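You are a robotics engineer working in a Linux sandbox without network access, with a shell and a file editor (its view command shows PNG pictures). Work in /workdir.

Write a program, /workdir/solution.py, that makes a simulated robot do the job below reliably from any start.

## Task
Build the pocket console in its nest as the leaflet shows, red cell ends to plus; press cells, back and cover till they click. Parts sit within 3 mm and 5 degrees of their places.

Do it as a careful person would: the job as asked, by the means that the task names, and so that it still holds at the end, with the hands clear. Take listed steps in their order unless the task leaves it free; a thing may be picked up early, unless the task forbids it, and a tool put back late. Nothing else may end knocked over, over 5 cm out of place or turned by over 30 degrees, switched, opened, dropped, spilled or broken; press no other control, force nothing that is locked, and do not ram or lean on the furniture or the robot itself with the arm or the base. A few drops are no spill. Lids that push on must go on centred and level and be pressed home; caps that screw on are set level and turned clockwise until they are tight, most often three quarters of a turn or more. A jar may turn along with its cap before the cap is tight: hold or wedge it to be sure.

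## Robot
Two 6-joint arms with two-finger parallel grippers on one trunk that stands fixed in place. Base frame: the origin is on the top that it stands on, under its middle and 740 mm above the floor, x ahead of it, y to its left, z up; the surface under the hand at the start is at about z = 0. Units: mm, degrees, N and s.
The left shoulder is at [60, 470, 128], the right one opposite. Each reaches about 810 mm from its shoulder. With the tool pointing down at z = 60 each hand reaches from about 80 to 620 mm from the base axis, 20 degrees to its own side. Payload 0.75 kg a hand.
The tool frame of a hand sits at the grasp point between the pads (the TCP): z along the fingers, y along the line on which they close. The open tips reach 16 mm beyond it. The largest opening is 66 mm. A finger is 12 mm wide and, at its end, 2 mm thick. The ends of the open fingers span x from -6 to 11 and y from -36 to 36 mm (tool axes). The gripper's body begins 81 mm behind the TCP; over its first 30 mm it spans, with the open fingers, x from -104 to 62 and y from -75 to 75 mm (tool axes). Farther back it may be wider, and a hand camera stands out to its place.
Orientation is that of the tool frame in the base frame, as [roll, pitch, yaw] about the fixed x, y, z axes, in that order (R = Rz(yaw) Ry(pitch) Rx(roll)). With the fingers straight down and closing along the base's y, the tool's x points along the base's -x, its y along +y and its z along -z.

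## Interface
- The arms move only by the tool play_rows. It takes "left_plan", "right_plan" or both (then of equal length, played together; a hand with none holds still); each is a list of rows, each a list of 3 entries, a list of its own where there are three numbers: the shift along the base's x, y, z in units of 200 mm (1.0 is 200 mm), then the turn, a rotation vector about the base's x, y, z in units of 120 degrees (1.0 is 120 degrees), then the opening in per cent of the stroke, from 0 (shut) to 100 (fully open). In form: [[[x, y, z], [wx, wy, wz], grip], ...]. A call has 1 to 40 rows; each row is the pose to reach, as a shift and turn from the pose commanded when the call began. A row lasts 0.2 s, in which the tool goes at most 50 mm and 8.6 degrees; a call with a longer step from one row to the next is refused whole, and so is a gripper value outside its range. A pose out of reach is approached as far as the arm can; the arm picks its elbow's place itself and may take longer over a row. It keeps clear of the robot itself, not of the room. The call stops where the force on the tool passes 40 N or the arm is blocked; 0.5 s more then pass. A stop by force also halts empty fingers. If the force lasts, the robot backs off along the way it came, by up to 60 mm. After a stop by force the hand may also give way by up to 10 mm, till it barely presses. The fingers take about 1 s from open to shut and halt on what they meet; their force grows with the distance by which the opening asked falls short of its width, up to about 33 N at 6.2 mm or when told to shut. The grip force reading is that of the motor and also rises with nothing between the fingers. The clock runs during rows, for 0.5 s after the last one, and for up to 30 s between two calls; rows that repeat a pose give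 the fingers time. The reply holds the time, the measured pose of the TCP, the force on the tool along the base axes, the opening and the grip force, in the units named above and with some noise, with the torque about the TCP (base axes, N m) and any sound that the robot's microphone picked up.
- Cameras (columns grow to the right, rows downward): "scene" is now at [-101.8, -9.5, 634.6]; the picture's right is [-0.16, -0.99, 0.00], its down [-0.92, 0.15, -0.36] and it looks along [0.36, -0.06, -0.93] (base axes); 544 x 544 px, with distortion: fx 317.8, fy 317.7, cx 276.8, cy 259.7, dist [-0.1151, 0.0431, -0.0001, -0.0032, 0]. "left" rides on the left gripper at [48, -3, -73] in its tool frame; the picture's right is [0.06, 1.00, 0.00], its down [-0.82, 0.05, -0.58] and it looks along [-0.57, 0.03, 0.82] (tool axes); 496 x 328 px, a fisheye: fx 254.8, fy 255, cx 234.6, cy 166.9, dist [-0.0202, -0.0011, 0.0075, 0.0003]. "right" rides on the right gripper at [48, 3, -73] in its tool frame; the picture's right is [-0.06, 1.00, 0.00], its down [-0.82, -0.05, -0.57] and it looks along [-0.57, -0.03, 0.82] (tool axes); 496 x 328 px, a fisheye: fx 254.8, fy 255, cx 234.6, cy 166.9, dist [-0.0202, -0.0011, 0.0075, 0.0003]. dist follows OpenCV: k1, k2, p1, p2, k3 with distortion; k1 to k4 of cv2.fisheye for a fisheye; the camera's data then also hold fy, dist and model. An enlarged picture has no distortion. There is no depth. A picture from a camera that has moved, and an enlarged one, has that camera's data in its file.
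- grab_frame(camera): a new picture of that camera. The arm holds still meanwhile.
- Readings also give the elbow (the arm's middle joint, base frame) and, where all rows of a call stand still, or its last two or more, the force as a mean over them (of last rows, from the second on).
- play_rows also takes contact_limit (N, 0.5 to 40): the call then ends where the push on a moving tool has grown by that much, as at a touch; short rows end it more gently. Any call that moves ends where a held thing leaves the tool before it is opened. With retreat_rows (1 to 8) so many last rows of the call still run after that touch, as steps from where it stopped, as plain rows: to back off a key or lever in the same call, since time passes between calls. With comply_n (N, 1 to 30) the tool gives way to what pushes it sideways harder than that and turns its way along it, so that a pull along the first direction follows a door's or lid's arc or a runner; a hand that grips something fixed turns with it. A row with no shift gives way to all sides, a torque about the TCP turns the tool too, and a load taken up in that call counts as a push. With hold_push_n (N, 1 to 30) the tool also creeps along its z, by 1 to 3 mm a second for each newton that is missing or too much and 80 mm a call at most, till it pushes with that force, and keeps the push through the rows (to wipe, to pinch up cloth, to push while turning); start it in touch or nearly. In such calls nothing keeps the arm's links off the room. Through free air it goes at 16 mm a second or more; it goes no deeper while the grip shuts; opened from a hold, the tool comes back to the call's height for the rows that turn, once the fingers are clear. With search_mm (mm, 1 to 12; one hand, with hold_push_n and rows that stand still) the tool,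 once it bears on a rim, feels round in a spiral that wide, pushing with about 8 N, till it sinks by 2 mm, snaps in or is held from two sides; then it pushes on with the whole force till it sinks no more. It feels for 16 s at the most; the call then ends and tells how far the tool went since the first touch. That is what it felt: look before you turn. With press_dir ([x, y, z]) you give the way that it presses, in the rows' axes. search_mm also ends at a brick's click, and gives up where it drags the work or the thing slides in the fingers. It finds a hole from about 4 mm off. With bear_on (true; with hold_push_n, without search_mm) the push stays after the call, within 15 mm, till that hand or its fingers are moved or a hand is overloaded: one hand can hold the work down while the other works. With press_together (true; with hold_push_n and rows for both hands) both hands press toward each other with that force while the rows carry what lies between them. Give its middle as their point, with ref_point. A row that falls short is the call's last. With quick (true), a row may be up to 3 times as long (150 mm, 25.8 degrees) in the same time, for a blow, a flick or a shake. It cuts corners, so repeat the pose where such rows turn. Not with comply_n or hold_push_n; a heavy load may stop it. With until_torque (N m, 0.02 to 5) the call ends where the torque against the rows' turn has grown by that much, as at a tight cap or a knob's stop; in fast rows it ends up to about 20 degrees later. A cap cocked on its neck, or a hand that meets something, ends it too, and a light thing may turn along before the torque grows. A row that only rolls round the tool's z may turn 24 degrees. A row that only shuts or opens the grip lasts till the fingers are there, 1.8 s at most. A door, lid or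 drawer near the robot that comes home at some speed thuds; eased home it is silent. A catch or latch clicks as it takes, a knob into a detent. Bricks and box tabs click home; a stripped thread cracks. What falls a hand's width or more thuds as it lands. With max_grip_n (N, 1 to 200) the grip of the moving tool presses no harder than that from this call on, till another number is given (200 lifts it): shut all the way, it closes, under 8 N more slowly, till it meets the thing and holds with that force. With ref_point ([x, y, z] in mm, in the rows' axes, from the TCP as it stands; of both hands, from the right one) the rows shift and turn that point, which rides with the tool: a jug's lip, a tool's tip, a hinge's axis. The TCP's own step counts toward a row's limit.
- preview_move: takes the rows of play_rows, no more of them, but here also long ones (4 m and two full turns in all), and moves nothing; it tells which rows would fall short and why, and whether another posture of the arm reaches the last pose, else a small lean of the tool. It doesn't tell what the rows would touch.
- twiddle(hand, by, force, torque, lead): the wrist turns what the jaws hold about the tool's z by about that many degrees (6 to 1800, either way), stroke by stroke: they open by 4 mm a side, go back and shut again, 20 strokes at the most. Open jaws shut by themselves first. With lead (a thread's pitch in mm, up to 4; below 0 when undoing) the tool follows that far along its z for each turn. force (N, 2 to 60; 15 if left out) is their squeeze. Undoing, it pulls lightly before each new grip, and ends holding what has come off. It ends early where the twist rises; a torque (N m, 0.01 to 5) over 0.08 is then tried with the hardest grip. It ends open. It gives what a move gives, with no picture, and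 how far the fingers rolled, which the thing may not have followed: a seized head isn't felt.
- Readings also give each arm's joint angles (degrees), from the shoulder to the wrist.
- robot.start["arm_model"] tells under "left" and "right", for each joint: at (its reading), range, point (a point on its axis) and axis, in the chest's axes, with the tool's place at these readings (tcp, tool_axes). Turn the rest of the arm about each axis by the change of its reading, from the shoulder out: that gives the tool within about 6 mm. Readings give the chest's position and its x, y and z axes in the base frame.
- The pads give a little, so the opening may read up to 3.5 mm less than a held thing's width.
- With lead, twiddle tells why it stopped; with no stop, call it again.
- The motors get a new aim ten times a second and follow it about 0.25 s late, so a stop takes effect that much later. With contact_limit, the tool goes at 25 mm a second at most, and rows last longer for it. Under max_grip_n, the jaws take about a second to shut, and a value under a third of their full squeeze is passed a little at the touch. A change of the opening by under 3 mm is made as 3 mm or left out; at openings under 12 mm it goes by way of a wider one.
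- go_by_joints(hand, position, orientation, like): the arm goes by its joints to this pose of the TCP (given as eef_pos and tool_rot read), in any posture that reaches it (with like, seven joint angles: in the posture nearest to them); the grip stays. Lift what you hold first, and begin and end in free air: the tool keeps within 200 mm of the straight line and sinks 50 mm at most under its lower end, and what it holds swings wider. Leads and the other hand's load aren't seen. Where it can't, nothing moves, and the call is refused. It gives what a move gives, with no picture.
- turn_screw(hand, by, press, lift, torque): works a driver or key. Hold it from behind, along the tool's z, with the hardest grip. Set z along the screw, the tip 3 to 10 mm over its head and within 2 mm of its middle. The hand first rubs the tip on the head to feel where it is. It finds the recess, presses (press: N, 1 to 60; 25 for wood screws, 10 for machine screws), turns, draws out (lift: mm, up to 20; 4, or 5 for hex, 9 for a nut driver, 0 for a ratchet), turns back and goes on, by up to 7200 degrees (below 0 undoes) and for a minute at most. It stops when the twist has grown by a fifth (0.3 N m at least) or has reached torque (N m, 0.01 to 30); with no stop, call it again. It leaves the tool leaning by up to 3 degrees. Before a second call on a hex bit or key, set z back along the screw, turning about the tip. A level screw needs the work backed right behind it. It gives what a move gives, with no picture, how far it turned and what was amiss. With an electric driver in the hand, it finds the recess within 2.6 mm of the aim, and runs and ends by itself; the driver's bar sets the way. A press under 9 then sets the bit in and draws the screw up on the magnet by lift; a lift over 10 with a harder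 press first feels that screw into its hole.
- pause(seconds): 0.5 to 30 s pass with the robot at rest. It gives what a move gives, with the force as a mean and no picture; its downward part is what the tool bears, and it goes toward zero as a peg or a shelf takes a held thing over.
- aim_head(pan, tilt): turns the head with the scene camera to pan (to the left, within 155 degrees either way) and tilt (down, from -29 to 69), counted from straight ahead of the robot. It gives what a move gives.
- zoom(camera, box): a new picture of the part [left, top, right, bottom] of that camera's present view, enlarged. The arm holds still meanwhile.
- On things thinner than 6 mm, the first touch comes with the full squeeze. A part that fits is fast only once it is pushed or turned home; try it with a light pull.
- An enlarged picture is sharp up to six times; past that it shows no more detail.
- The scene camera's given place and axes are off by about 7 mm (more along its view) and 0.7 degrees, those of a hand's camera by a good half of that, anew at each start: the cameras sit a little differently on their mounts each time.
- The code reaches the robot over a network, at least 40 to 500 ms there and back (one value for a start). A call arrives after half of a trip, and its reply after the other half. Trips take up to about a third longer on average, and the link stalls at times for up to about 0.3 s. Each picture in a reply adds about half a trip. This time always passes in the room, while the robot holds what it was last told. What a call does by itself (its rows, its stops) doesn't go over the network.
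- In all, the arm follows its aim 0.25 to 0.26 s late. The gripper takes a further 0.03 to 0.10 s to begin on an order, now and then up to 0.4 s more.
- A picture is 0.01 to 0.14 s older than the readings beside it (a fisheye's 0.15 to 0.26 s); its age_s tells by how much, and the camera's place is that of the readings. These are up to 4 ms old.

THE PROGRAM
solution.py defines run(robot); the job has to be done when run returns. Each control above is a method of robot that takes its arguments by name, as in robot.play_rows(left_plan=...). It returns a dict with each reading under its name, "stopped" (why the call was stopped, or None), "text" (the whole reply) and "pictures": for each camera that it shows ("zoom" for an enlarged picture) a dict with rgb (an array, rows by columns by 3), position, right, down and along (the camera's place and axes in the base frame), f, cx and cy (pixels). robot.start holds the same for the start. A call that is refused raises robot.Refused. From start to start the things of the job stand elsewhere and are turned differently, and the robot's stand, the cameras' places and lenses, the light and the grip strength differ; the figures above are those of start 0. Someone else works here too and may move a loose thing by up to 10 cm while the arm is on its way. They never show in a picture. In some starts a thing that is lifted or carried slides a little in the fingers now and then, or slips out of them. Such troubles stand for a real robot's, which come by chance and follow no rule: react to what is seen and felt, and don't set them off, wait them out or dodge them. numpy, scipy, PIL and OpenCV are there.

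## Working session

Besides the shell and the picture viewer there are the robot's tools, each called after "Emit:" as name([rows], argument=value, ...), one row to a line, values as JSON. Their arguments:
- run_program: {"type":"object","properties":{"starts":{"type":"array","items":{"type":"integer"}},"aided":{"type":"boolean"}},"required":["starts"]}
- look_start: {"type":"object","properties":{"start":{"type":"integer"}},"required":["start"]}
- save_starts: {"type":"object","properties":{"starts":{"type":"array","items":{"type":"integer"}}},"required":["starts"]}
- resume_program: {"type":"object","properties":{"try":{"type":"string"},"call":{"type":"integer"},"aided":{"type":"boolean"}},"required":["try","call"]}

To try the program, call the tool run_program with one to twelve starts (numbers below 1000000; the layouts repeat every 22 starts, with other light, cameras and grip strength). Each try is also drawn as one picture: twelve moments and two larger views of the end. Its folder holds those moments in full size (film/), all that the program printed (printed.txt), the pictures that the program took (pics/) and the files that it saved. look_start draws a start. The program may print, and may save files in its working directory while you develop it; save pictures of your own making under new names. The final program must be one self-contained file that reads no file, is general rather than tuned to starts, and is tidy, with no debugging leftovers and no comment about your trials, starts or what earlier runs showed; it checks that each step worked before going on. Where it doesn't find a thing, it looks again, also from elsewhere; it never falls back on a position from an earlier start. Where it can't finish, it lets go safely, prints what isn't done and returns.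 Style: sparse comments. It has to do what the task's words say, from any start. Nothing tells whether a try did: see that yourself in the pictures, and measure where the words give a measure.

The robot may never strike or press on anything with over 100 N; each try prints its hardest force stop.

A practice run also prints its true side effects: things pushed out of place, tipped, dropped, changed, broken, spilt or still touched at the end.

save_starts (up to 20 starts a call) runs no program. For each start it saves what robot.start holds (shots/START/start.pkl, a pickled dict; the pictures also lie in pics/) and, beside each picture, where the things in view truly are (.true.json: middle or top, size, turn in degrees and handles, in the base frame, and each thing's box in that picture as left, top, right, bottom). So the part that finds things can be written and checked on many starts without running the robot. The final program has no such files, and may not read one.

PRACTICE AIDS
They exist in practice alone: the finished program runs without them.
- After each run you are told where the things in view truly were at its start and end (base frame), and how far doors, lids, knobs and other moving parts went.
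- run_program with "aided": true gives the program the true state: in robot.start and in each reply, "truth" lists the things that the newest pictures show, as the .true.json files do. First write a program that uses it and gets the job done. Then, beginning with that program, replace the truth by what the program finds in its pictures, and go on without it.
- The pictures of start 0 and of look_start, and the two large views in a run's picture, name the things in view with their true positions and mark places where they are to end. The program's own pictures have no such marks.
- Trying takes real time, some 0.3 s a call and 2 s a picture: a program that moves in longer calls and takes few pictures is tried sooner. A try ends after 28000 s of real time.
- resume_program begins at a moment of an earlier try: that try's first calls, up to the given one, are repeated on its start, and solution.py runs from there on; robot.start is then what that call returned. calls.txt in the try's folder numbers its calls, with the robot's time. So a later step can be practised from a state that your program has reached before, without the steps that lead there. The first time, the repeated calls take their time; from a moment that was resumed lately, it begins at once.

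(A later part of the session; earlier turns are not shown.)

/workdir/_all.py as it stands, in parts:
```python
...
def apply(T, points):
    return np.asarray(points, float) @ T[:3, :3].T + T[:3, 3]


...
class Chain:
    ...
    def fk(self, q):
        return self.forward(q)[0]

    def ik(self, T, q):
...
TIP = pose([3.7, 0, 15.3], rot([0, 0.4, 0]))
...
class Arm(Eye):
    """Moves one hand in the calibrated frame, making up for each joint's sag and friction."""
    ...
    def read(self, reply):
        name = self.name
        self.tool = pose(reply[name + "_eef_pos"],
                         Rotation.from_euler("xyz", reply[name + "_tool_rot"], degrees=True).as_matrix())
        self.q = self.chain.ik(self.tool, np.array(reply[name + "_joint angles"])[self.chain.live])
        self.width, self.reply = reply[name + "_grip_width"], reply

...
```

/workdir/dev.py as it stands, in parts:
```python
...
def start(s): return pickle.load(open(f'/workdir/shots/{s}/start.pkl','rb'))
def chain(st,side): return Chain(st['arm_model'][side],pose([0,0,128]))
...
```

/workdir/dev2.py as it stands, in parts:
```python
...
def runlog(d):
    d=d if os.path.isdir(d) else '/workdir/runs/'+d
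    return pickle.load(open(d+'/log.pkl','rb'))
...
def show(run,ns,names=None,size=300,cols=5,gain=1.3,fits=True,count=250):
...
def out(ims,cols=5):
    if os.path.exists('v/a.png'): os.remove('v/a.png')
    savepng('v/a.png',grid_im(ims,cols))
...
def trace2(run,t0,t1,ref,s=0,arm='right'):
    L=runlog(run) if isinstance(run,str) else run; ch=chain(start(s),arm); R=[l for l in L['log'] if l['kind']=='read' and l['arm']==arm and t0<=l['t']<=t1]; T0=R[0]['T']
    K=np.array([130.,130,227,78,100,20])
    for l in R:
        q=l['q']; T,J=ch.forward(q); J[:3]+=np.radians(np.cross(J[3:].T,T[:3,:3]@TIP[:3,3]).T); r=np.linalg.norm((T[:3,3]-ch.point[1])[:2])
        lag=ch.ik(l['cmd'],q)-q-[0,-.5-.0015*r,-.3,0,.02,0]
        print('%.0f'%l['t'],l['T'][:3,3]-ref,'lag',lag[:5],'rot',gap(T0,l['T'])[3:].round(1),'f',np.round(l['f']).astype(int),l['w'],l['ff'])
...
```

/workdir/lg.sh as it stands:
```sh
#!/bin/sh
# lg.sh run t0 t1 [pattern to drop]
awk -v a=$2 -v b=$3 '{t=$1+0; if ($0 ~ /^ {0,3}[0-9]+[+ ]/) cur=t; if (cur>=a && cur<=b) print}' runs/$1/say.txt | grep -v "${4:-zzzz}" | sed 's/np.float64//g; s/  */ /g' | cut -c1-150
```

View /workdir/v/a.png

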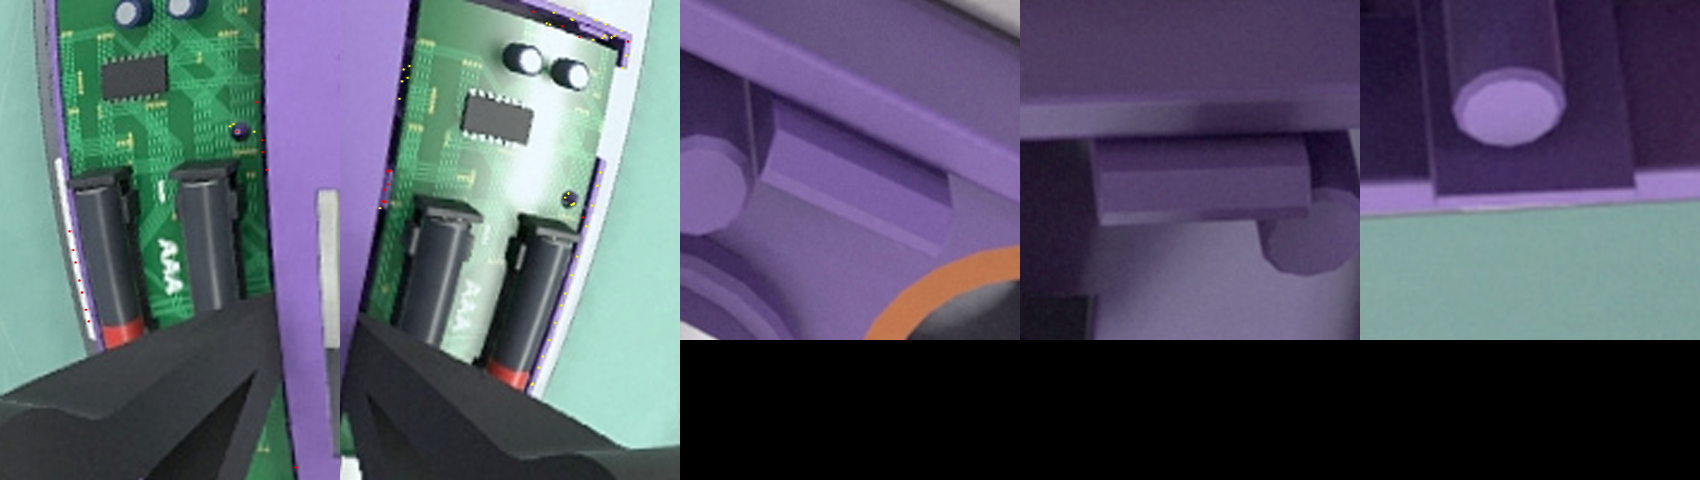

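```bash
cd /workdir && cat > sm.sh <<'E'
#!/bin/sh
# sm.sh run [t0 t1]: short story of a run
./lg.sh $1 ${2:-0} ${3:-99999} | grep "attempt\|choose_grasp\|SITS\|GAVE\|study\|resting\|TEXT\|Error\|CRASH\|  File" | sed 's/choose_grasp/cg/; s/\[[0-9]*\] -> //; s/right //; s/attempt/att/; s/the left arm was stopped: stopped in row//; s/the right arm was stopped: stopped in row//' | cut -c1-${4:-105}
E
chmod +x sm.sh; for s in 0 15 9; do echo "== $s"; ./sm.sh 020_start$s | grep -v "SITS\|True" | head -24; done
```

```text
== 0
 161+11 #57 study cross key [ 146.39 -372.07 10.36] !! the arm fell short
 187+0 #63 cg speaker (grip12/6.7 <0.0 0.0 5.4 l180> 20)
 187+40 #67 att speaker !! the arm was stopped: stopped in row 11 (right hand): the held thing left the t
 234+24 #76 study speaker [141.68 -92.26 18.49] False
 290+0 #88 cg speaker (grip12/6.7 <0.0 0.0 5.4 l180> 20)
 370+0 #100 cg teal key (grip12.6/8.5 <0.0 0.0 6.9 l180> 21)
 446+0 #112 cg orange key (grip12.6/9.6 <0.0 0.0 8.2 l180> 21)
 543+0 #124 cg cross key !! there is no way to take hold of the cross key
 543+0 #124 att cross key !! there is no way to take hold of the cross key
 556+9 #129 study cross key [ 147.69 -371.39 5.43] !! the arm fell short
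 568+14 #137 study cross key [ 146.6 -371.98 9.98] !! the arm fell short
 600+0 #143 cg cross key (grip25/9.4 <-0.4 -0.4 8.0 l160> 33)
 556+86 #145 att cross key !! the fingers did not get round the cross key
 654+14 #150 study cross key [ 146.92 -371.19 8.03] !! the arm fell short
 672+15 #158 study cross key [ 146.44 -371.85 10.04] !! the arm fell short
 705+0 #164 cg cross key (grip25/9.4 <0.4 -0.4 8.0 l160> 33)
 654+96 #166 att cross key !! the fingers did not get round the cross key
GAVE UP cross key the fingers did not get round the cross key
== 15
 154+0 #61 cg speaker (grip18/2.4 <-0.6 -0.3 3.5 l30> 26)
 187+0 #65 resting speaker <103.6 -194.6 13.6 l101>
 154+59 #66 att speaker None
 232+0 #72 cg speaker (grip18/2.4 <0.6 0.0 3.5 l30> 26)
 261+0 #76 resting speaker <103.7 -194.6 13.0 l91>
 214+66 #77 att speaker None
 300+0 #83 cg speaker (grip18/2.4 <-0.5 -0.5 3.5 l30> 26)
 326+0 #87 resting speaker <103.8 -200.4 13.3 l96>
 280+68 #88 att speaker None
 367+0 #94 cg speaker (grip18/2.4 <-0.3 -0.6 3.5 l30> 26)
 395+0 #98 resting speaker <104.1 -194.7 13.9 l115>
 348+71 #99 att speaker None
GAVE UP speaker the speaker does not stay in its seat
 426+0 #99 cg teal key (grip12.6/9.6 <0.0 0.0 8.2 l180> 21)
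 493+0 #111 cg orange key (grip12.6/9.6 <0.0 0.0 8.2 l180> 21)
 558+0 #123 cg cross key (grip25/9.4 <0.5 0.0 8.0 l160> 33)
== 9
 12+48 #25 study speaker [ 199.01 -280.7 10.02] False
 61+24 #31 study speaker [ 195.41 -289.1 10.02] False
 84+24 #37 study speaker [ 205.01 -287.9 10.02] False
 108+0 #37 study speaker [ 313.1 -185.45 19.82] !! the hand has no view of [ 313. -185. 20.]
 119+16 #44 study speaker [ 194.37 -274.52 10.44] False
 142+8 #47 study speaker [ 127.3 -365.51 10.46] !! the arm fell short
 156+15 #54 study speaker [ 189.46 -272.56 10.48] False
 180+16 #61 study speaker [ 193.32 -277.56 10.48] False
 203+16 #68 study speaker [141.36 -98.6 10.51] False
 227+19 #75 study speaker [135.78 -66.33 10.1 ] False
 252+22 #82 study speaker [155.74 -13.63 10.05] False
 283+0 #83 study speaker [ 319.75 -185.65 10.03] !! the hand has no view of [ 320. -186. 10.]
 286+0 #84 study speaker [328.75 -70.65 10.03] !! the hand has no view of [329. -71. 10.]
 364+9 #128 study speaker [ 125.6 -365.08 10.41] !! the arm fell short
 372+0 #128 study speaker [ 309.73 -181.94 20.13] !! the hand has no view of [ 310. -182. 20.]
 372+19 #134 study speaker [ 214.4 -277.48 10.41] False
 392+20 #140 study speaker [ 214.4 -266.68 10.41] False
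 421+7 #143 study speaker [ 126.45 -366.47 10.43] !! the arm fell short
 434+8 #146 study speaker [ 127.51 -365.42 10.42] !! the arm fell short
 448+7 #149 study speaker [ 127.61 -365.41 10.41] !! the arm fell short
 461+19 #156 study speaker [ 214.57 -274.38 10.41] False
 485+22 #163 study speaker [143.55 -98.4 10.43] False
 516+18 #170 study speaker [135.94 -66.4 10.12] False
 540+22 #177 study speaker [156. -13.51 10.14] False
```

```bash
cd /workdir && cat > t.py <<'E'
exec(open('dev2.py').read())
def lee(ch,q):
    away=apply(ch.fk(q)@TIP,Arm.HULL[:,:3])-[*ch.point[1][:2],30]; away[:,2]=np.maximum(away[:,2],0); return np.min(np.linalg.norm(away,axis=1)-Arm.HULL[:,3])
for run,s,t0,t1 in (('020_start9',9,141,153),('020_start0',0,160,175),('020_start0',0,555,568)):
    L=runlog(run); ch=chain(start(s),'right'); print(run)
    for l in L['log']:
        if l['kind']=='read' and l['arm']=='right' and t0<=l['t']<=t1:
            qc=ch.ik(l['cmd'],l['q']); print(round(l['t']),l['T'][:3,3].round(),'q',l['q'].round(),'lee',round(lee(ch,l['q'])),'| cmd',(l['cmd']@TIP)[:3,3].round(),qc.round(),round(lee(ch,qc)))
print(ch.range.T)
E
OMP_NUM_THREADS=1 python t.py; grep -n "short" runs/020_start9/calls.txt | head -3
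```

```text
020_start9
142 [ 108. -323.  131.] q [  73.  -40.  139.   -0.   78. -108.] lee 51 | cmd [ 112. -319.  136.] [  73.  -41.  139.   -0.   78. -108.] 53
147 [ 130. -363.   34.] q [ 58. -30. 154.  -1.  60.  -2.] lee 8 | cmd [ 135. -357.   37.] [ 58. -30. 154.  -1.  59.  -2.] 12
150 [ 140. -364.   66.] q [ 48. -26. 146.   3.  72. -56.] lee 10 | cmd [ 167. -366.   51.] [  27.  -11.  141.   13.   76. -160.] 16
020_start0
161 [ 204. -330.  169.] q [ 44. -29. 126.  -0.  86.  42.] lee 115 | cmd [ 199. -334.  172.] [ 44. -29. 125.  -0.  86.  42.] 118
169 [ 144. -375.   74.] q [ 51. -37. 149.  -1.  73. -11.] lee 13 | cmd [ 140. -380.   76.] [ 50. -37. 149.  -1.  73. -11.] 15
172 [ 144. -367.   70.] q [ 54. -31. 147.  -2.  74.  20.] lee 19 | cmd [ 144. -336.   62.] [ 70.  -7. 135.  -9.  82. 163.] 37
020_start0
556 [ 205. -331.  173.] q [ 43. -30. 126.  -0.  86.  42.] lee 117 | cmd [ 198. -336.  177.] [ 44. -31. 125.  -0.  86.  42.] 119
561 [ 147. -374.   69.] q [ 50. -36. 150.  -1.  72. -12.] lee 11 | cmd [ 141. -380.   71.] [ 50. -37. 150.  -1.  72. -11.] 12
565 [ 147. -365.   64.] q [ 54. -28. 147.  -3.  73.  27.] lee 16 | cmd [ 145. -335.   58.] [ 70.  -6. 135.  -9.  81. 163.] 37
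568 [ 205. -331.  168.] q [ 44. -29. 126.  -0.  86.  42.] lee 116 | cmd [ 199. -334.  173.] [ 44. -29. 125.  -0.  86.  42.] 119
[[-175. -104.    2. -175. -105. -175.]
 [ 175.   70.  178.  175.  126.  175.]]
```

```bash
cd /workdir && ./lg.sh 020_start0 600 650 "WALL" | cut -c1-130 | head -12; ./lg.sh 020_start16 0 1500 | grep -B7 "pick.*round" | cut -c1-130 | head -18; cat > t.py <<'E'
exec(open('dev2.py').read())
trace2('020_start0',612,643,[146.3,-371.5,10],0)
out(show('020_start0',[139,141,143,144,145],size=300,gain=1.4))
E
OMP_NUM_THREADS=1 python t.py | cut -c1-130 | awk 'NR%2'
```

```text
 600 #142 obs right key tray 0.97 371 [-0. 0.19 -0.21 -0.12 0.08 -0.03] [-0.04 -0.16 -0.12]
 600+0 #143 choose_grasp right cross key [0] -> (grip25/9.4 <-0.4 -0.4 8.0 l160> 33)
 609 #144 obs right key tray 0.87 273 [-0.13 0.05 0.04 -0.11 -0.08 -0. ] [ 0.07 -0.12 -0.17]
 611+6 #145 align <146.4 -372.2 10.3 l165> [5] -> None [ -6.31 1.16 -17.92] [ 0.3 0. -1.8]
 618+17 #145 creep <147.9 -372.6 16.1 l165> [14] -> None [ -2.62 -2.78 -27.04] [ 0.2 -0.1 -1.6]
 635+6 #145 guide <146.4 -372.2 10.3 l165> [5] -> 33.05 [ -1.95 -4.76 -33.05] [ 0.3 -0.1 -1.6]
 600+41 #145 pick right cross key [26] -> !! the fingers did not get round the cross key
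 641+4 #145 recover [2] -> !! the right arm fell short
 645+4 #145 recover [3] -> None
 649+5 #148 look_round [1] -> None
1004 #238 obs right face 0.57 278 [ 0.57 0.82 0.48 -0.09 0.6 0.52] [ 0.88 -0.38 -1.22]
1004 #239 SITS orange key 1.42 [ 0.51 -0.44 1.28 2.14 4.47 -0. ] [0.86, 0.85]
1004+0 #239 choose_grasp right orange key [0] -> (grip12.6/9.6 <-0.1 -0.2 8.2 l170> 21)
1020 #240 obs right face 0.72 262 [-0.71 -0.55 0.53 -0.22 0.97 0.48] [ 1.17 0.16 -1.68]
1022+0 #241 align <160.6 29.8 26.1 l169> [0] -> None [ -1.45 -2.12 -12.77] [-0.1 0.1 -0. ]
1022+3 #241 creep <161.4 30.6 32.0 l169> [3] -> None [ 0.37 -0.18 -0.34] [ 0.1 0. -0. ]
1025+9 #241 guide <160.6 29.8 26.1 l169> [8] -> 3.15 [-0.75 -1.63 -3.15] [-0.7 0.2 0.1]
1004+30 #241 pick right orange key [13] -> !! the fingers did not get round the orange key
--
1075 #253 obs right face 0.58 252 [0.16 0.72 1.55 0.21 2.19 0.43] [ 1.3 0.19 -3.64]
1075 #254 SITS orange key 1.71 [ 0.89 -0.27 0.41 -0.1 5.98 0. ] [0.25, 0.82]
1075+0 #254 choose_grasp right orange key [0] -> (grip12.6/9.6 <0.0 0.0 8.2 l180> 17)
1093 #255 obs right face 0.75 255 [ 0.73 0.29 -2.19 0.39 1.05 -0.03] [ 0.23 0.02 -1.35]
1095+0 #256 align <160.0 30.1 25.5 l174> [0] -> None [-1.54 -0.09 -9.82] [ 0.4 -0.1 -0.1]
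1095+1 #256 creep <160.5 30.0 31.4 l174> [1] -> None [-0.15 0.16 -0.09] [ 0.3 0. -0.1]
1096+9 #256 guide <160.0 30.1 25.5 l174> [8] -> 1.43 [-0.23 -0.76 -1.43] [-1. 0.2 0.1]
1075+29 #256 pick right orange key [11] -> !! the fingers did not get round the orange key
613 [ 6.4  -1.14 18.54] lag [-1.83  0.31  1.76  1.78 -1.89] rot [0. 0. 0.] f [8 6 0] 32.9 0.0
615 [ 6.61 -1.66 18.34] lag [-3.25 -0.53  2.37  2.93 -2.18] rot [ 0.1  0.1 -0.3] f [6 5 0] 32.9 0.1
618 [ 6.42 -1.87 18.24] lag [-4.82 -1.34  2.99  4.04 -2.48] rot [ 0.1  0.1 -0.3] f [ 6  3 -1] 32.9 0.1
620 [ 7.39  4.31 31.44] lag [-4.97 -1.38  2.07  3.57 -2.04] rot [-0.   0.5 -0.6] f [ -2   1 -10] 32.9 0.0
623 [ 6.2   2.7  33.81] lag [-5.75 -2.86  3.83  3.37 -1.44] rot [ 0.3 -0.1 -0.6] f [10  5 -3] 32.9 0.1
625 [ 5.65  2.6  33.59] lag [-6.53 -4.48  4.66  3.06 -0.64] rot [ 0.3  0.  -0.5] f [ 8  5 -3] 32.9 0.0
628 [ 5.13  2.18 33.58] lag [-6.97 -5.9   5.52  2.93 -0.11] rot [ 0.3  0.1 -0.5] f [ 9  6 -3] 32.9 0.1
630 [ 4.73  1.98 33.48] lag [-7.25 -7.31  6.39  2.81  0.47] rot [ 0.3  0.1 -0.5] f [ 6  5 -4] 32.9 0.0
632 [ 4.5   1.86 33.27] lag [-7.73 -8.59  7.23  2.69  0.91] rot [ 0.2  0.2 -0.5] f [ 7  5 -4] 32.9 0.0
635 [ 4.2   1.66 33.16] lag [-8.11 -9.74  7.94  2.56  1.42] rot [ 0.2  0.2 -0.5] f [ 6  4 -3] 32.9 0.0
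637 [ 3.53  2.51 33.08] lag [-8.11 -8.93  8.1   2.73  0.57] rot [ 0.2  0.  -0.4] f [3 0 2] 32.9 0.0
640 [ 3.76  3.68 33.11] lag [-8.12 -8.99  8.22  2.67  0.68] rot [ 0.4 -0.1 -0.4] f [-2 -3  2] 32.9 0.1
643 [ 2.25  4.26 33.58] lag [-7.81 -9.38  7.87  2.76  0.96] rot [ 0.1  0.2 -0.5] f [ 0 -1 -6] 32.9 0.1
```

View /workdir/v/a.png

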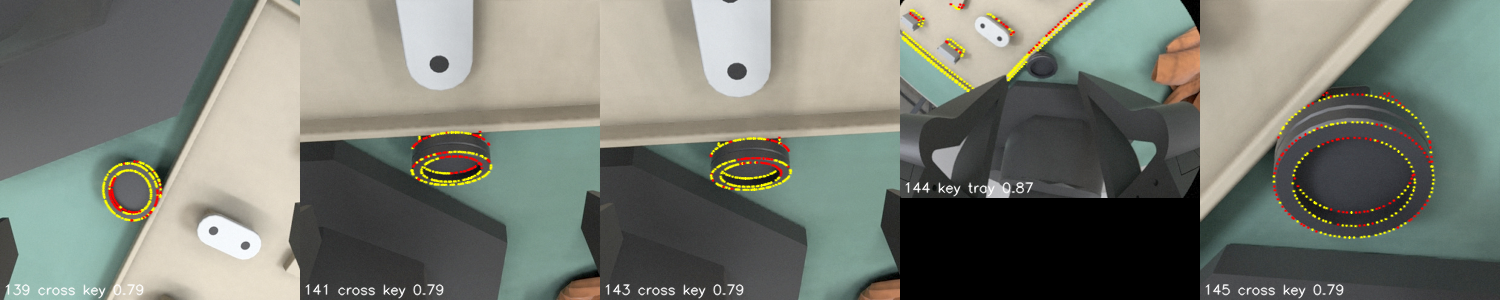

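```bash
cd /workdir && wc -l src/*.py && cat src/a_geom.py src/b_kin.py src/f_arm.py
```

```text
   85 src/a_geom.py
   40 src/b_kin.py
   55 src/c_cam.py
  301 src/d_shape.py
   74 src/d_tint.py
  174 src/e_models.py
   46 src/e_pose.py
  399 src/f_arm.py
  277 src/g_bench.py
  111 src/h_parts.py
  100 src/i_plan.py
  238 src/j_job.py
 1900 total
from contextlib import suppress
from functools import lru_cache
from itertools import product

import cv2
import numpy as np
from scipy import ndimage
from scipy.linalg import block_diag
from scipy.spatial.distance import cdist
from scipy.spatial.transform import Rotation


# ---------------------------------------------------------------- geometry

def rot(vector_deg):
    return cv2.Rodrigues(np.radians(np.asarray(vector_deg, float)))[0]


def rotvec(R):
    return np.degrees(Rotation.from_matrix(R[:3, :3]).as_rotvec())


def pose(p=(0, 0, 0), R=None):
    T = np.eye(4)
    T[:3, 3] = p
    if R is not None:
        T[:3, :3] = R
    return T


def turn(x=0.0, y=0.0, z=0.0):
    return pose(R=rot([x, y, z]))


def shift(x=0.0, y=0.0, z=0.0):
    return pose([x, y, z])


def inv(T):
    return pose(-T[:3, :3].T @ T[:3, 3], T[:3, :3].T)


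def apply(T, points):
    return np.asarray(points, float) @ T[:3, :3].T + T[:3, 3]


def unit(v):
    v = np.asarray(v, float)
    return v / np.maximum(np.linalg.norm(v, axis=-1, keepdims=True), 1e-12)


def wrap(angle, period=360.0):
    return (angle + period / 2) % period - period / 2


def heading(T):
    return np.degrees(np.arctan2(T[1, 0] - T[0, 1], T[0, 0] + T[1, 1]))


def lean(T):
    return np.degrees(np.arccos(np.clip(T[2, 2], -1, 1)))


def slant(hand):
    return 180 - lean(hand)


def between(a, b):
    axis = np.cross(a, b)
    return rot(unit(axis) * np.degrees(np.arctan2(np.linalg.norm(axis), np.dot(a, b))))


def blend(A, B, s):
    return pose(A[:3, 3] + s * (B[:3, 3] - A[:3, 3]), rot(s * rotvec(B[:3, :3] @ A[:3, :3].T)) @ A[:3, :3])


def gap(A, B):
    return np.concatenate([B[:3, 3] - A[:3, 3], rotvec(B[:3, :3] @ A[:3, :3].T)])


def nudge(T, d):
    return pose(T[:3, 3] + d[:3], rot(d[3:]) @ T[:3, :3])


DOWN = turn(y=180)


class Chain:
    """The six moving joints of one arm, in the base frame."""

    def __init__(self, model, chest):
        live = [i for i, (low, high) in enumerate(model["range"]) if high > low]
        self.live = live
        self.at = np.array(model["at"])[live]
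        self.range = np.array(model["range"])[live]
        self.point = apply(chest, np.array(model["point"])[live])
        self.axis = unit(np.array(model["axis"])[live] @ chest[:3, :3].T)
        axes = Rotation.from_matrix(np.array(model["tool_axes"]).T).as_matrix()
        self.tool = chest @ pose(model["tcp"], axes)

    def forward(self, q):
        T, points, axes = np.eye(4), [], []
        for point, axis, angle in zip(self.point, self.axis, q - self.at):
            points.append(apply(T, point))
            axes.append(T[:3, :3] @ axis)
            R = rot(axis * angle)
            T = T @ pose(point - R @ point, R)
        T = T @ self.tool
        axes = np.array(axes)
        jacobian = np.vstack([np.radians(np.cross(axes, T[:3, 3] - points)).T, axes.T])
        return T, jacobian

    def fk(self, q):
        return self.forward(q)[0]

    def ik(self, T, q):
        q = np.array(q, float)
        for _ in range(60):
            now, jacobian = self.forward(q)
            step = np.linalg.lstsq(jacobian, gap(now, T), rcond=1e-5)[0]
            size = np.abs(step).max()
            q += step * min(1.0, 15.0 / max(size, 1e-9))
            if size < 1e-4:
                break
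        return q


# ---------------------------------------------------------------- the arms

class Trouble(Exception):
    """A step did not work out."""


class Lost(Trouble):
    """A part is not where it was thought to be."""


TIP = pose([3.7, 0, 15.3], rot([0, 0.4, 0]))


def approach(hand):
    """The way in which a hand comes up to its work."""
    return hand[:3, 2] if slant(hand) > 28 else np.array([0, 0, -1.0])


class Calibration:
    """Kalman filter for the errors of the arms and the head, and for where the fixtures stand."""

    def __init__(self):
        self.x, self.P, self.slots = np.zeros(0), np.zeros((0, 0)), {}

    def enter(self, key, value, spread):
        if key not in self.slots:
            self.slots[key] = slice(len(self.x), len(self.x) + len(value))
            self.x, self.P = np.r_[self.x, value], block_diag(self.P, np.eye(len(value)))
        slot = self.slots[key]
        self.P[slot], self.P[:, slot] = 0, 0
        self.x[slot], self.P[slot, slot] = value, np.diag(np.square(spread))

    def of(self, key):
        return self.x[self.slots[key]]

    def miss(self, eye, fixture, seen, centre, x):
        """How far the fixture's place is from where the eye saw it, and how that changes with the estimate."""
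        def at(x):
            return gap(eye.posed(x[self.slots[eye]]) @ seen @ centre, fixture.posed(x[self.slots[fixture]]) @ centre)

        r, J = at(x), np.zeros((6, len(x)))
        for k in np.r_[self.slots[eye], self.slots[fixture]]:
            J[:, k] = (at(x + 0.01 * (np.arange(len(x)) == k)) - r) / 0.01
        return r, J

    def doubt(self, eye, fixture):
        J = self.miss(eye, fixture, inv(eye.T) @ fixture.T, np.eye(4), self.x)[1]
        return np.sqrt(np.trace((J @ self.P @ J.T)[:3, :3]))

    def observe(self, eye, fixture, found):
        """Takes in a fit of a fixture; what the errors do not explain becomes the eye's trim for that place."""
        seen, centre = inv(eye.T) @ found.T, shift(*apply(inv(found.T), found.centre))
        slot, x, eye.trim = self.slots[fixture], self.x, np.zeros(3)
        self.P[slot, slot] += np.diag(np.square([0.15, 0.15, 0.02, 0.05]))
        noise = 2 * found.doubt + np.diag(np.square([0.3, 0.3, 0.3, 0.12, 0.12, 0.12]))
        for _ in range(2):
            r, J = self.miss(eye, fixture, seen, centre, x)
            r = r + J @ (self.x - x)
            S = J @ self.P @ J.T + noise
            surprise = r @ np.linalg.solve(S, r)
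            gain = self.P @ J.T @ np.linalg.inv(S + noise * max(0.0, surprise / 12 - 1))
            x = self.x - gain @ r
        self.x, self.P = x, self.P - gain @ J @ self.P
        eye.trim = self.miss(eye, fixture, seen, centre, x)[0][:3]


class Eye:
    """Something that carries a camera."""

    def __init__(self, robot, name, calibration, picture):
        self.robot, self.name, self.calibration = robot, name, calibration
        self.lens, self.camera, self.trim = View(picture), np.eye(4), np.zeros(3)

    @property
    def T(self):
        return self.posed(self.calibration.of(self))

    def picture(self, point=None, radius=0.0):
        """The whole picture, or an enlarged one of a ball round a point."""
        lens = self.lens
        lens.T = self.T @ self.camera
        if point is None:
            return self.placed(View(self.robot.grab_frame(camera=self.name)["pictures"][self.name]))
        half = np.clip(radius * scale(lens, point), lens.size[0] / 12, lens.size.min() / 2 - 1)
        u, v = np.clip(lens.project(point), half, lens.size - half)
        box = [float(edge) for edge in (u - half, v - half, u + half, v + half)]
        return self.placed(View(self.robot.zoom(camera=self.name, box=box)["pictures"]["zoom"]))


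class Head(Eye):
    def __init__(self, robot, calibration):
        robot.aim_head(pan=0, tilt=68)
        super().__init__(robot, "scene", calibration, robot.grab_frame(camera="scene")["pictures"]["scene"])
        self.mount = self.lens.T
        calibration.enter(self, np.zeros(6), [7, 7, 9, 0.7, 0.7, 0.7])

    def posed(self, errors):
        return shift(*self.trim) @ nudge(self.mount, errors)

    def placed(self, view):
        view.T, view.own = self.T, []
        return view


class Play:
    """A cloud of guesses at each joint's dead band, narrowed by how the joints answer small commands."""

    BAND = np.array([0.28, 1.05, 0.5, 0.14, 0.25, 0.15])
    CREEP = np.array([0.085, 0.03, 0.1, 0.2, 0.12, 0.2])
    random = np.random.default_rng(0)

    def __init__(self, middle, turning):
        self.turning = turning
        self.middle = middle + self.scatter([0.035, 0.1, 0.07, 0.04, 0.07, 0.07], 0.13)
        self.band = self.BAND * (1 + self.scatter([0.2, 0.08, 0.15, 0.2, 0.25, 0.2], 0))

    def scatter(self, each, turned):
        noise = self.random.normal(size=(200, 9))
        return noise[:, :6] * each + turned * noise[:, 6:] @ self.turning.T

    def motion(self, lag):
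        beyond = lag[..., None, :] - self.middle
        return beyond - (1 - self.CREEP) * np.clip(beyond, -self.band, self.band)

    def learn(self, lag, moved):
        guessed = self.motion(lag) + self.scatter(0.035, 0.035)
        state = np.c_[self.middle, self.band]
        a, b = state - state.mean(0), guessed - guessed.mean(0)
        state += (moved - guessed) @ np.linalg.solve(b.T @ b, b.T @ a)
        self.middle, self.band = state[:, :6] + self.scatter(0.04, 0.045), np.maximum(state[:, 6:], 0.04)

    def best(self, lag, coupling, slopes, goal):
        """The change of the first three joints' commands that comes nearest to a goal for slopes @ motion."""
        wanted = np.linalg.solve(slopes[:3] @ coupling, goal[:3])
        mean, spread = (self.middle.mean(0) - lag)[:3] + wanted, np.diag((self.BAND[:3] + np.abs(wanted) / 2) ** 2)
        for _ in range(6):
            tries = self.random.multivariate_normal(mean, spread, 100)
            misses = self.motion(lag + tries @ coupling.T) @ slopes.T - goal
            cost = np.sum(misses.mean(1) ** 2 + 0.4 * misses.var(1), 1) + 0.1 * np.sum(tries ** 2, 1)
            best = tries[np.argsort(cost)[:12]]
            mean, spread = best[:4].mean(0), 1.5 * np.cov(best.T)
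        return best[0]


class Arm(Eye):
    """Moves one hand in the calibrated frame, making up for each joint's sag and friction."""

    FRICTION = np.array([0.2, 1.0, 0.38, 0.08, 0.12, 0.12])
    STIFFNESS = np.array([130.0, 130.0, 227.0, 78.0, 100.0, 20.0])
    HULL = np.array([ball for s in SIGNS for ball in ((-4, s * 35, -46, 141), (-13, s * 34, -109, 168))])

    def __init__(self, robot, name, calibration, tray):
        start = robot.start
        super().__init__(robot, name, calibration, start["pictures"][name])
        chest = pose(start["chest position"], Rotation.from_matrix(np.array(start["chest axes"]).T).as_matrix())
        self.chain = Chain(start["arm_model"][name], chest)
        self.base, self.tray = self.chain.point[1], tray
        calibration.enter(self, np.zeros(12), [0.8, 0.6, 0.4, 3, 3, 3, 0.4, 0.4, 0.6, 0.25, 0.25, 0.25])
        self.read(start)
        self.camera = inv(self.tool @ TIP) @ self.lens.T
        self.command, self.opening, self.squeeze, self.load = self.tool, 66, 15.0, None
        self.play, self.lost, self.calibrated, self.clicks = None, True, False, 0

    def read(self, reply):
        name = self.name
        self.tool = pose(reply[name + "_eef_pos"],
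                         Rotation.from_euler("xyz", reply[name + "_tool_rot"], degrees=True).as_matrix())
        self.q = self.chain.ik(self.tool, np.array(reply[name + "_joint angles"])[self.chain.live])
        self.width, self.reply = reply[name + "_grip_width"], reply

    def placed(self, view):
        view.T, view.own = self.T @ self.camera, [(jaws(round(2 * self.width) / 2), self.T)]
        return view

    def errors(self, errors=None):
        errors = self.calibration.of(self) if errors is None else errors
        return errors[:6], TIP @ nudge(np.eye(4), errors[6:])

    def posed(self, errors=None, q=None):
        offsets, tip = self.errors(errors)
        return shift(*self.trim) @ self.chain.fk((self.q if q is None else q) + offsets) @ tip

    def solve(self, T, near=None, margin=8):
        """Joint readings that put the hand at T with the wrist unflipped, or None."""
        offsets, tip = self.errors()
        tool = shift(*-self.trim) @ T @ inv(tip)
        if near is None:
            out = tool[:3, 3] - 220 * tool[:3, 2] - self.base
            waist = self.chain.at[0] + self.chain.axis[0, 2] * wrap(np.degrees(
                np.arctan2(out[1], out[0]) - np.arctan2(*(self.chain.point[4] - self.base)[1::-1])))
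            near = np.array([waist, 0.0, 110.0, 0.0, 70.0, 0.0])
            axis = self.chain.forward(near)[1][3:, 5]
            level = between(tool[:3, 2], self.chain.fk(near)[:3, 2]) @ tool[:3, :3]
            near[5] = rotvec(level @ self.chain.fk(near)[:3, :3].T) @ axis
        q = self.chain.ik(tool, near + offsets)
        if np.abs(gap(self.chain.fk(q), tool)).max() > 0.01:
            return None
        q = wrap(q - offsets)
        within = np.all((q > self.chain.range[:, 0] + margin) & (q < self.chain.range[:, 1] - margin))
        return q if within and abs(q[3]) < 110 - 2 * margin and min(q[2], q[4]) > 6 + 2 * margin else None

    def above(self, T, height):
        """The pose that much higher, set more upright where the arm's reach asks for it."""
        upright = pose(T[:3, 3], between(T[:3, 2], [0, 0, -1.0]) @ T[:3, :3])
        poses = [shift(z=height) @ blend(T, upright, s) for s in (0, 0.3, 0.6, 1)]
        return next((P for P in poses if self.solve(P, margin=3) is not None), poses[0])

    def joints(self, T, near=None):
        q = self.solve(T, near, margin=2)
        if q is None:
            raise Trouble(f"the {self.name} arm cannot reach {np.round(T[:3, 3])}")
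        return q

    def route(self, poses, q=None):
        """Joint readings through the poses that keep the fingertips on straight lines."""
        path = [self.q if q is None else q]
        for T in poses:
            a = path[-1]
            b = self.joints(T, a if np.linalg.norm(gap(self.posed(q=a), T)[3:]) < 30 else None)
            A, B = (apply(self.chain.fk(end), TIP[:3, 3]) for end in (a, b))
            length = np.linalg.norm(B - A)
            steps = np.linspace(0, 1, 2 + int(max(length / 30, np.abs(b - a).max() / 7)))
            for s in np.r_[steps[1:-1], 0.15 * steps[-2] + 0.85]:
                q = a + s * (b - a)
                on_line = pose(A + s * (B - A), (self.chain.fk(q) @ TIP)[:3, :3])
                path.append(self.chain.ik(on_line @ inv(TIP), q))
            path.append(b)
        return path[1:]

    def batches(self, poses):
        """Cuts commanded poses into the rows of calls."""
        steps, start, last = [], self.command, self.command
        for T in poses:
            d = gap(last, T)
            n = int(max(np.linalg.norm(d[:3]) / 48, np.linalg.norm(d[3:]) / 8.4)) + 1
            steps, last = steps + [blend(last, T, (i + 1) / n) for i in range(n)], T
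        while steps:
            rows = []
            while steps and len(rows) < 40 and not (rows and np.linalg.norm(rows[-1][1]) > 1.37):
                last = steps.pop(0)
                d = gap(start, last)
                rows.append([(d[:3] / 200).tolist(), (d[3:] / 120).tolist(), self.opening / 0.66])
            start = last
            yield {self.name + "_plan": rows}, last

    def lead(self, q):
        """By how much the joints' commands exceed their readings when friction bears none of the arm's weight."""
        reach = np.linalg.norm((self.chain.fk(q)[:3, 3] - self.base)[:2])
        return np.array([0, -0.5 - 0.0017 * reach, -0.3, 0, 0.02, 0])

    def at_rest(self, q):
        return self.chain.fk(q + self.lead(q))

    def send(self, poses):
        for plan, self.command in self.batches(poses):
            self.read(self.robot.play_rows(max_grip_n=self.squeeze, **plan))
            self.clicks += any(sound in self.reply["text"].lower() for sound in ("click", "snap"))
            if self.reply["stopped"]:
                self.command, self.lost, self.play = self.tool, True, None
                raise Trouble(f"the {self.name} arm was stopped: {self.reply['stopped']}")

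    def leeway(self, q):
        """About how far the hand keeps from where the robot will not let it go, next to its own foot."""
        away = apply(self.chain.fk(q) @ TIP, self.HULL[:, :3]) - [*self.base[:2], 30]
        away[:, 2] = np.maximum(away[:, 2], 0)
        return np.min(np.linalg.norm(away, axis=1) - self.HULL[:, 3])

    def can_be(self, q):
        """Asks the robot whether its own body is in the way at these readings, or just beyond them."""
        T = self.at_rest(q)
        d = gap(self.command, shift(*3 * unit((self.base - T[:3, 3])[:2]), -2) @ T)
        plan = {self.name + "_plan": [[(d[:3] / 200).tolist(), (d[3:] / 120).tolist(), 50]]}
        return "no clear posture" not in self.robot.preview_move(**plan)["text"]

    def regain(self):
        """Commands the present pose outright, in free air, so that the command is known again."""
        T = self.at_rest(self.q)
        like = np.zeros(7)
        like[self.chain.live] = self.q
        self.read(self.robot.go_by_joints(hand=self.name, position=T[:3, 3].tolist(), like=like.tolist(),
                                          orientation=Rotation.from_matrix(T[:3, :3]).as_euler("xyz", True).tolist()))
        self.command, self.lost, self.play = T, False, None

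    def follow(self, path):
        """Goes along joint readings, leaning into each joint's friction on the way and easing off at the end."""
        aims, way, last = [], np.zeros(6), self.q
        for q in path:
            way = np.where(np.abs(q - last) > 0.012, np.sign(q - last), way)
            aims.append(self.chain.fk(q + self.lead(q) + way * self.FRICTION))
            last = q
        self.play = None
        self.send(aims + aims[-1:] + [self.chain.fk(last + self.lead(last) + way * self.FRICTION * [0, 0.6, 0, 0, 0, 0])])
        if np.abs(self.q - last).max() > 4:
            self.command, self.lost = self.at_rest(self.q), True
            raise Trouble(f"the {self.name} arm fell short")

    def move(self, *poses):
        self.follow(self.route(poses))

    def slopes(self):
        """The fingertips' motion for each joint."""
        tool, J = self.chain.forward(self.q)
        J[:3] += np.radians(np.cross(J[3:].T, tool[:3, :3] @ TIP[:3, 3]).T)
        return J

    def wind(self, force):
        """How far the joints' commands must lead for the fingertips to exert a force."""
        return np.degrees(np.degrees(force @ self.slopes()[:3])) / 1000 / self.STIFFNESS

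    def left(self, T):
        """The shift of the load, or of the empty fingertips, that is left till the hand is at T."""
        point = self.load.local if self.load else np.eye(4)
        return gap(self.T @ point, T @ point)[:3]

    def align(self, T, within):
        """Turns the hand like T; the robot follows turns only to some tenths of a degree."""
        for _ in range(5):
            miss = gap(self.T, T)[3:]
            if abs(miss[2]) < within and np.linalg.norm(miss[:2]) < within + 0.6:
                return
            self.play = None
            self.send([nudge(self.command @ TIP, np.r_[np.zeros(3), miss]) @ inv(TIP)] * 2)

    def step(self, move, T, force=np.zeros(3), least=-np.inf):
        """Shifts the fingertips a little, turned like T; learns from it if they made the least share of the move."""
        before, slopes, wind = self.q, self.slopes(), self.wind(force)
        aim = self.chain.ik(self.command, before)
        rates = np.linalg.inv(self.chain.forward(aim)[1])
        self.play = self.play or Play(self.lead(before), rates[:, 3:])
        shifting = np.linalg.inv(rates[:3, :3])
        weights = np.r_[1, 1, 0.85, np.full(3, 0.1 + (self.load.shape.size / 200 if self.load else 0))]
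        goal = np.r_[move, np.clip(gap(self.T, T)[3:], -1, 1)]
        change = self.play.best(aim - before - wind, rates[:, :3] @ shifting, weights[:, None] * slopes, weights * goal)
        self.send([shift(*shifting @ change) @ self.command] * 2)
        if slopes[:3] @ (self.q - before) @ move / (move @ move + 1e-6) > least:
            self.play.learn(self.chain.ik(self.command, before) - before - wind, self.q - before)

    def creep(self, T, within=(0.4, 0.7), pace=3.0, tries=14):
        """Steps to T through free air, keeping to the line of approach."""
        axis = approach(T)
        for _ in range(tries):
            left = self.left(T)
            along, across = left @ axis, left - (left @ axis) * axis
            if np.linalg.norm(across) < within[0] and abs(along) < within[1]:
                break
            on = np.clip(0.75 * along, -pace, pace) * np.clip(2 - np.linalg.norm(across) / (within[0] + 0.6), 0, 1)
            self.step(np.clip(across, -4, 4) + on * axis, T)

    def guide(self, T, bound=0.0, pace=1.5):
        """Goes to T along the line of approach, unless something stops the hand; gives the way that is left.

        Over the last stretch, as long as bound, it lets itself be led a little to the side.
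        """
        axis = approach(T) * np.sign(self.left(T) @ approach(T))
        force, along = 0.0, self.left(T) @ axis
        while along > 0.4 and force < 2.5:
            across, before = np.clip(self.left(T) - along * axis, -1.2, 1.2), along
            if along < bound:
                across *= max(0.0, 1 - 0.5 / (np.linalg.norm(across) + 1e-6))
            self.step(across + min(along + 0.1, pace) * axis, T, force * axis, 0.2)
            along = self.left(T) @ axis
            force = force + 0.7 if before - along < 0.3 else max(0.0, force - 0.4 * (before - along))
        self.step(np.zeros(3), T, least=np.inf)
        return self.left(T) @ axis

    def push(self, force):
        """Winds the joints up so that the fingertips press straight down with so many newtons more."""
        aim, n = self.chain.ik(self.command, self.q), 2 + int(abs(force) / 4)
        self.send([self.chain.fk(aim + self.wind([0, 0, -force * (k + 1) / n])) for k in range(n)])

    def set_opening(self, width):
        width = int(np.clip(round(width), 0, 66))
        if width != self.opening:
            self.opening = width
            self.send([self.command] * 3)

    def find_fingers(self):
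        """Measures how the camera sits on the hand."""
        views = []
        for width in (66, 24):
            self.set_opening(width)
            tips = [apply(self.T, [0, y, -4]) for y in ((-33, 33) if width > 30 else (0,))]
            views.append([self.picture(tip, 24) for tip in tips])
            for view in views[-1]:
                view.T = self.camera
        spread, guesses = (5, 5, 5, 0.4, 0.4, 0.4), []
        for start in product(range(-6, 7, 3), repeat=3):
            T = fit(views[0], jaws(66), shift(*start), reach=3, spread=spread, prior=np.eye(4), count=100).T
            guesses.append([fit(group, jaws(width), T, reach=1, spread=spread, prior=np.eye(4), centre=np.zeros(3))
                            for group, width in zip(views, (66, 24))])
        fits = max(guesses, key=lambda pair: pair[0].score + pair[1].score)
        if min(found.score for found in fits) < 0.6:
            raise Trouble(f"the {self.name} fingers were not made out")
        weights = [np.linalg.inv(found.doubt) for found in fits]
        mean = np.linalg.solve(sum(weights), sum(w @ gap(np.eye(4), found.T) for w, found in zip(weights, fits)))
        self.camera = inv(nudge(np.eye(4), mean)) @ self.camera
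        self.set_opening(66)
```

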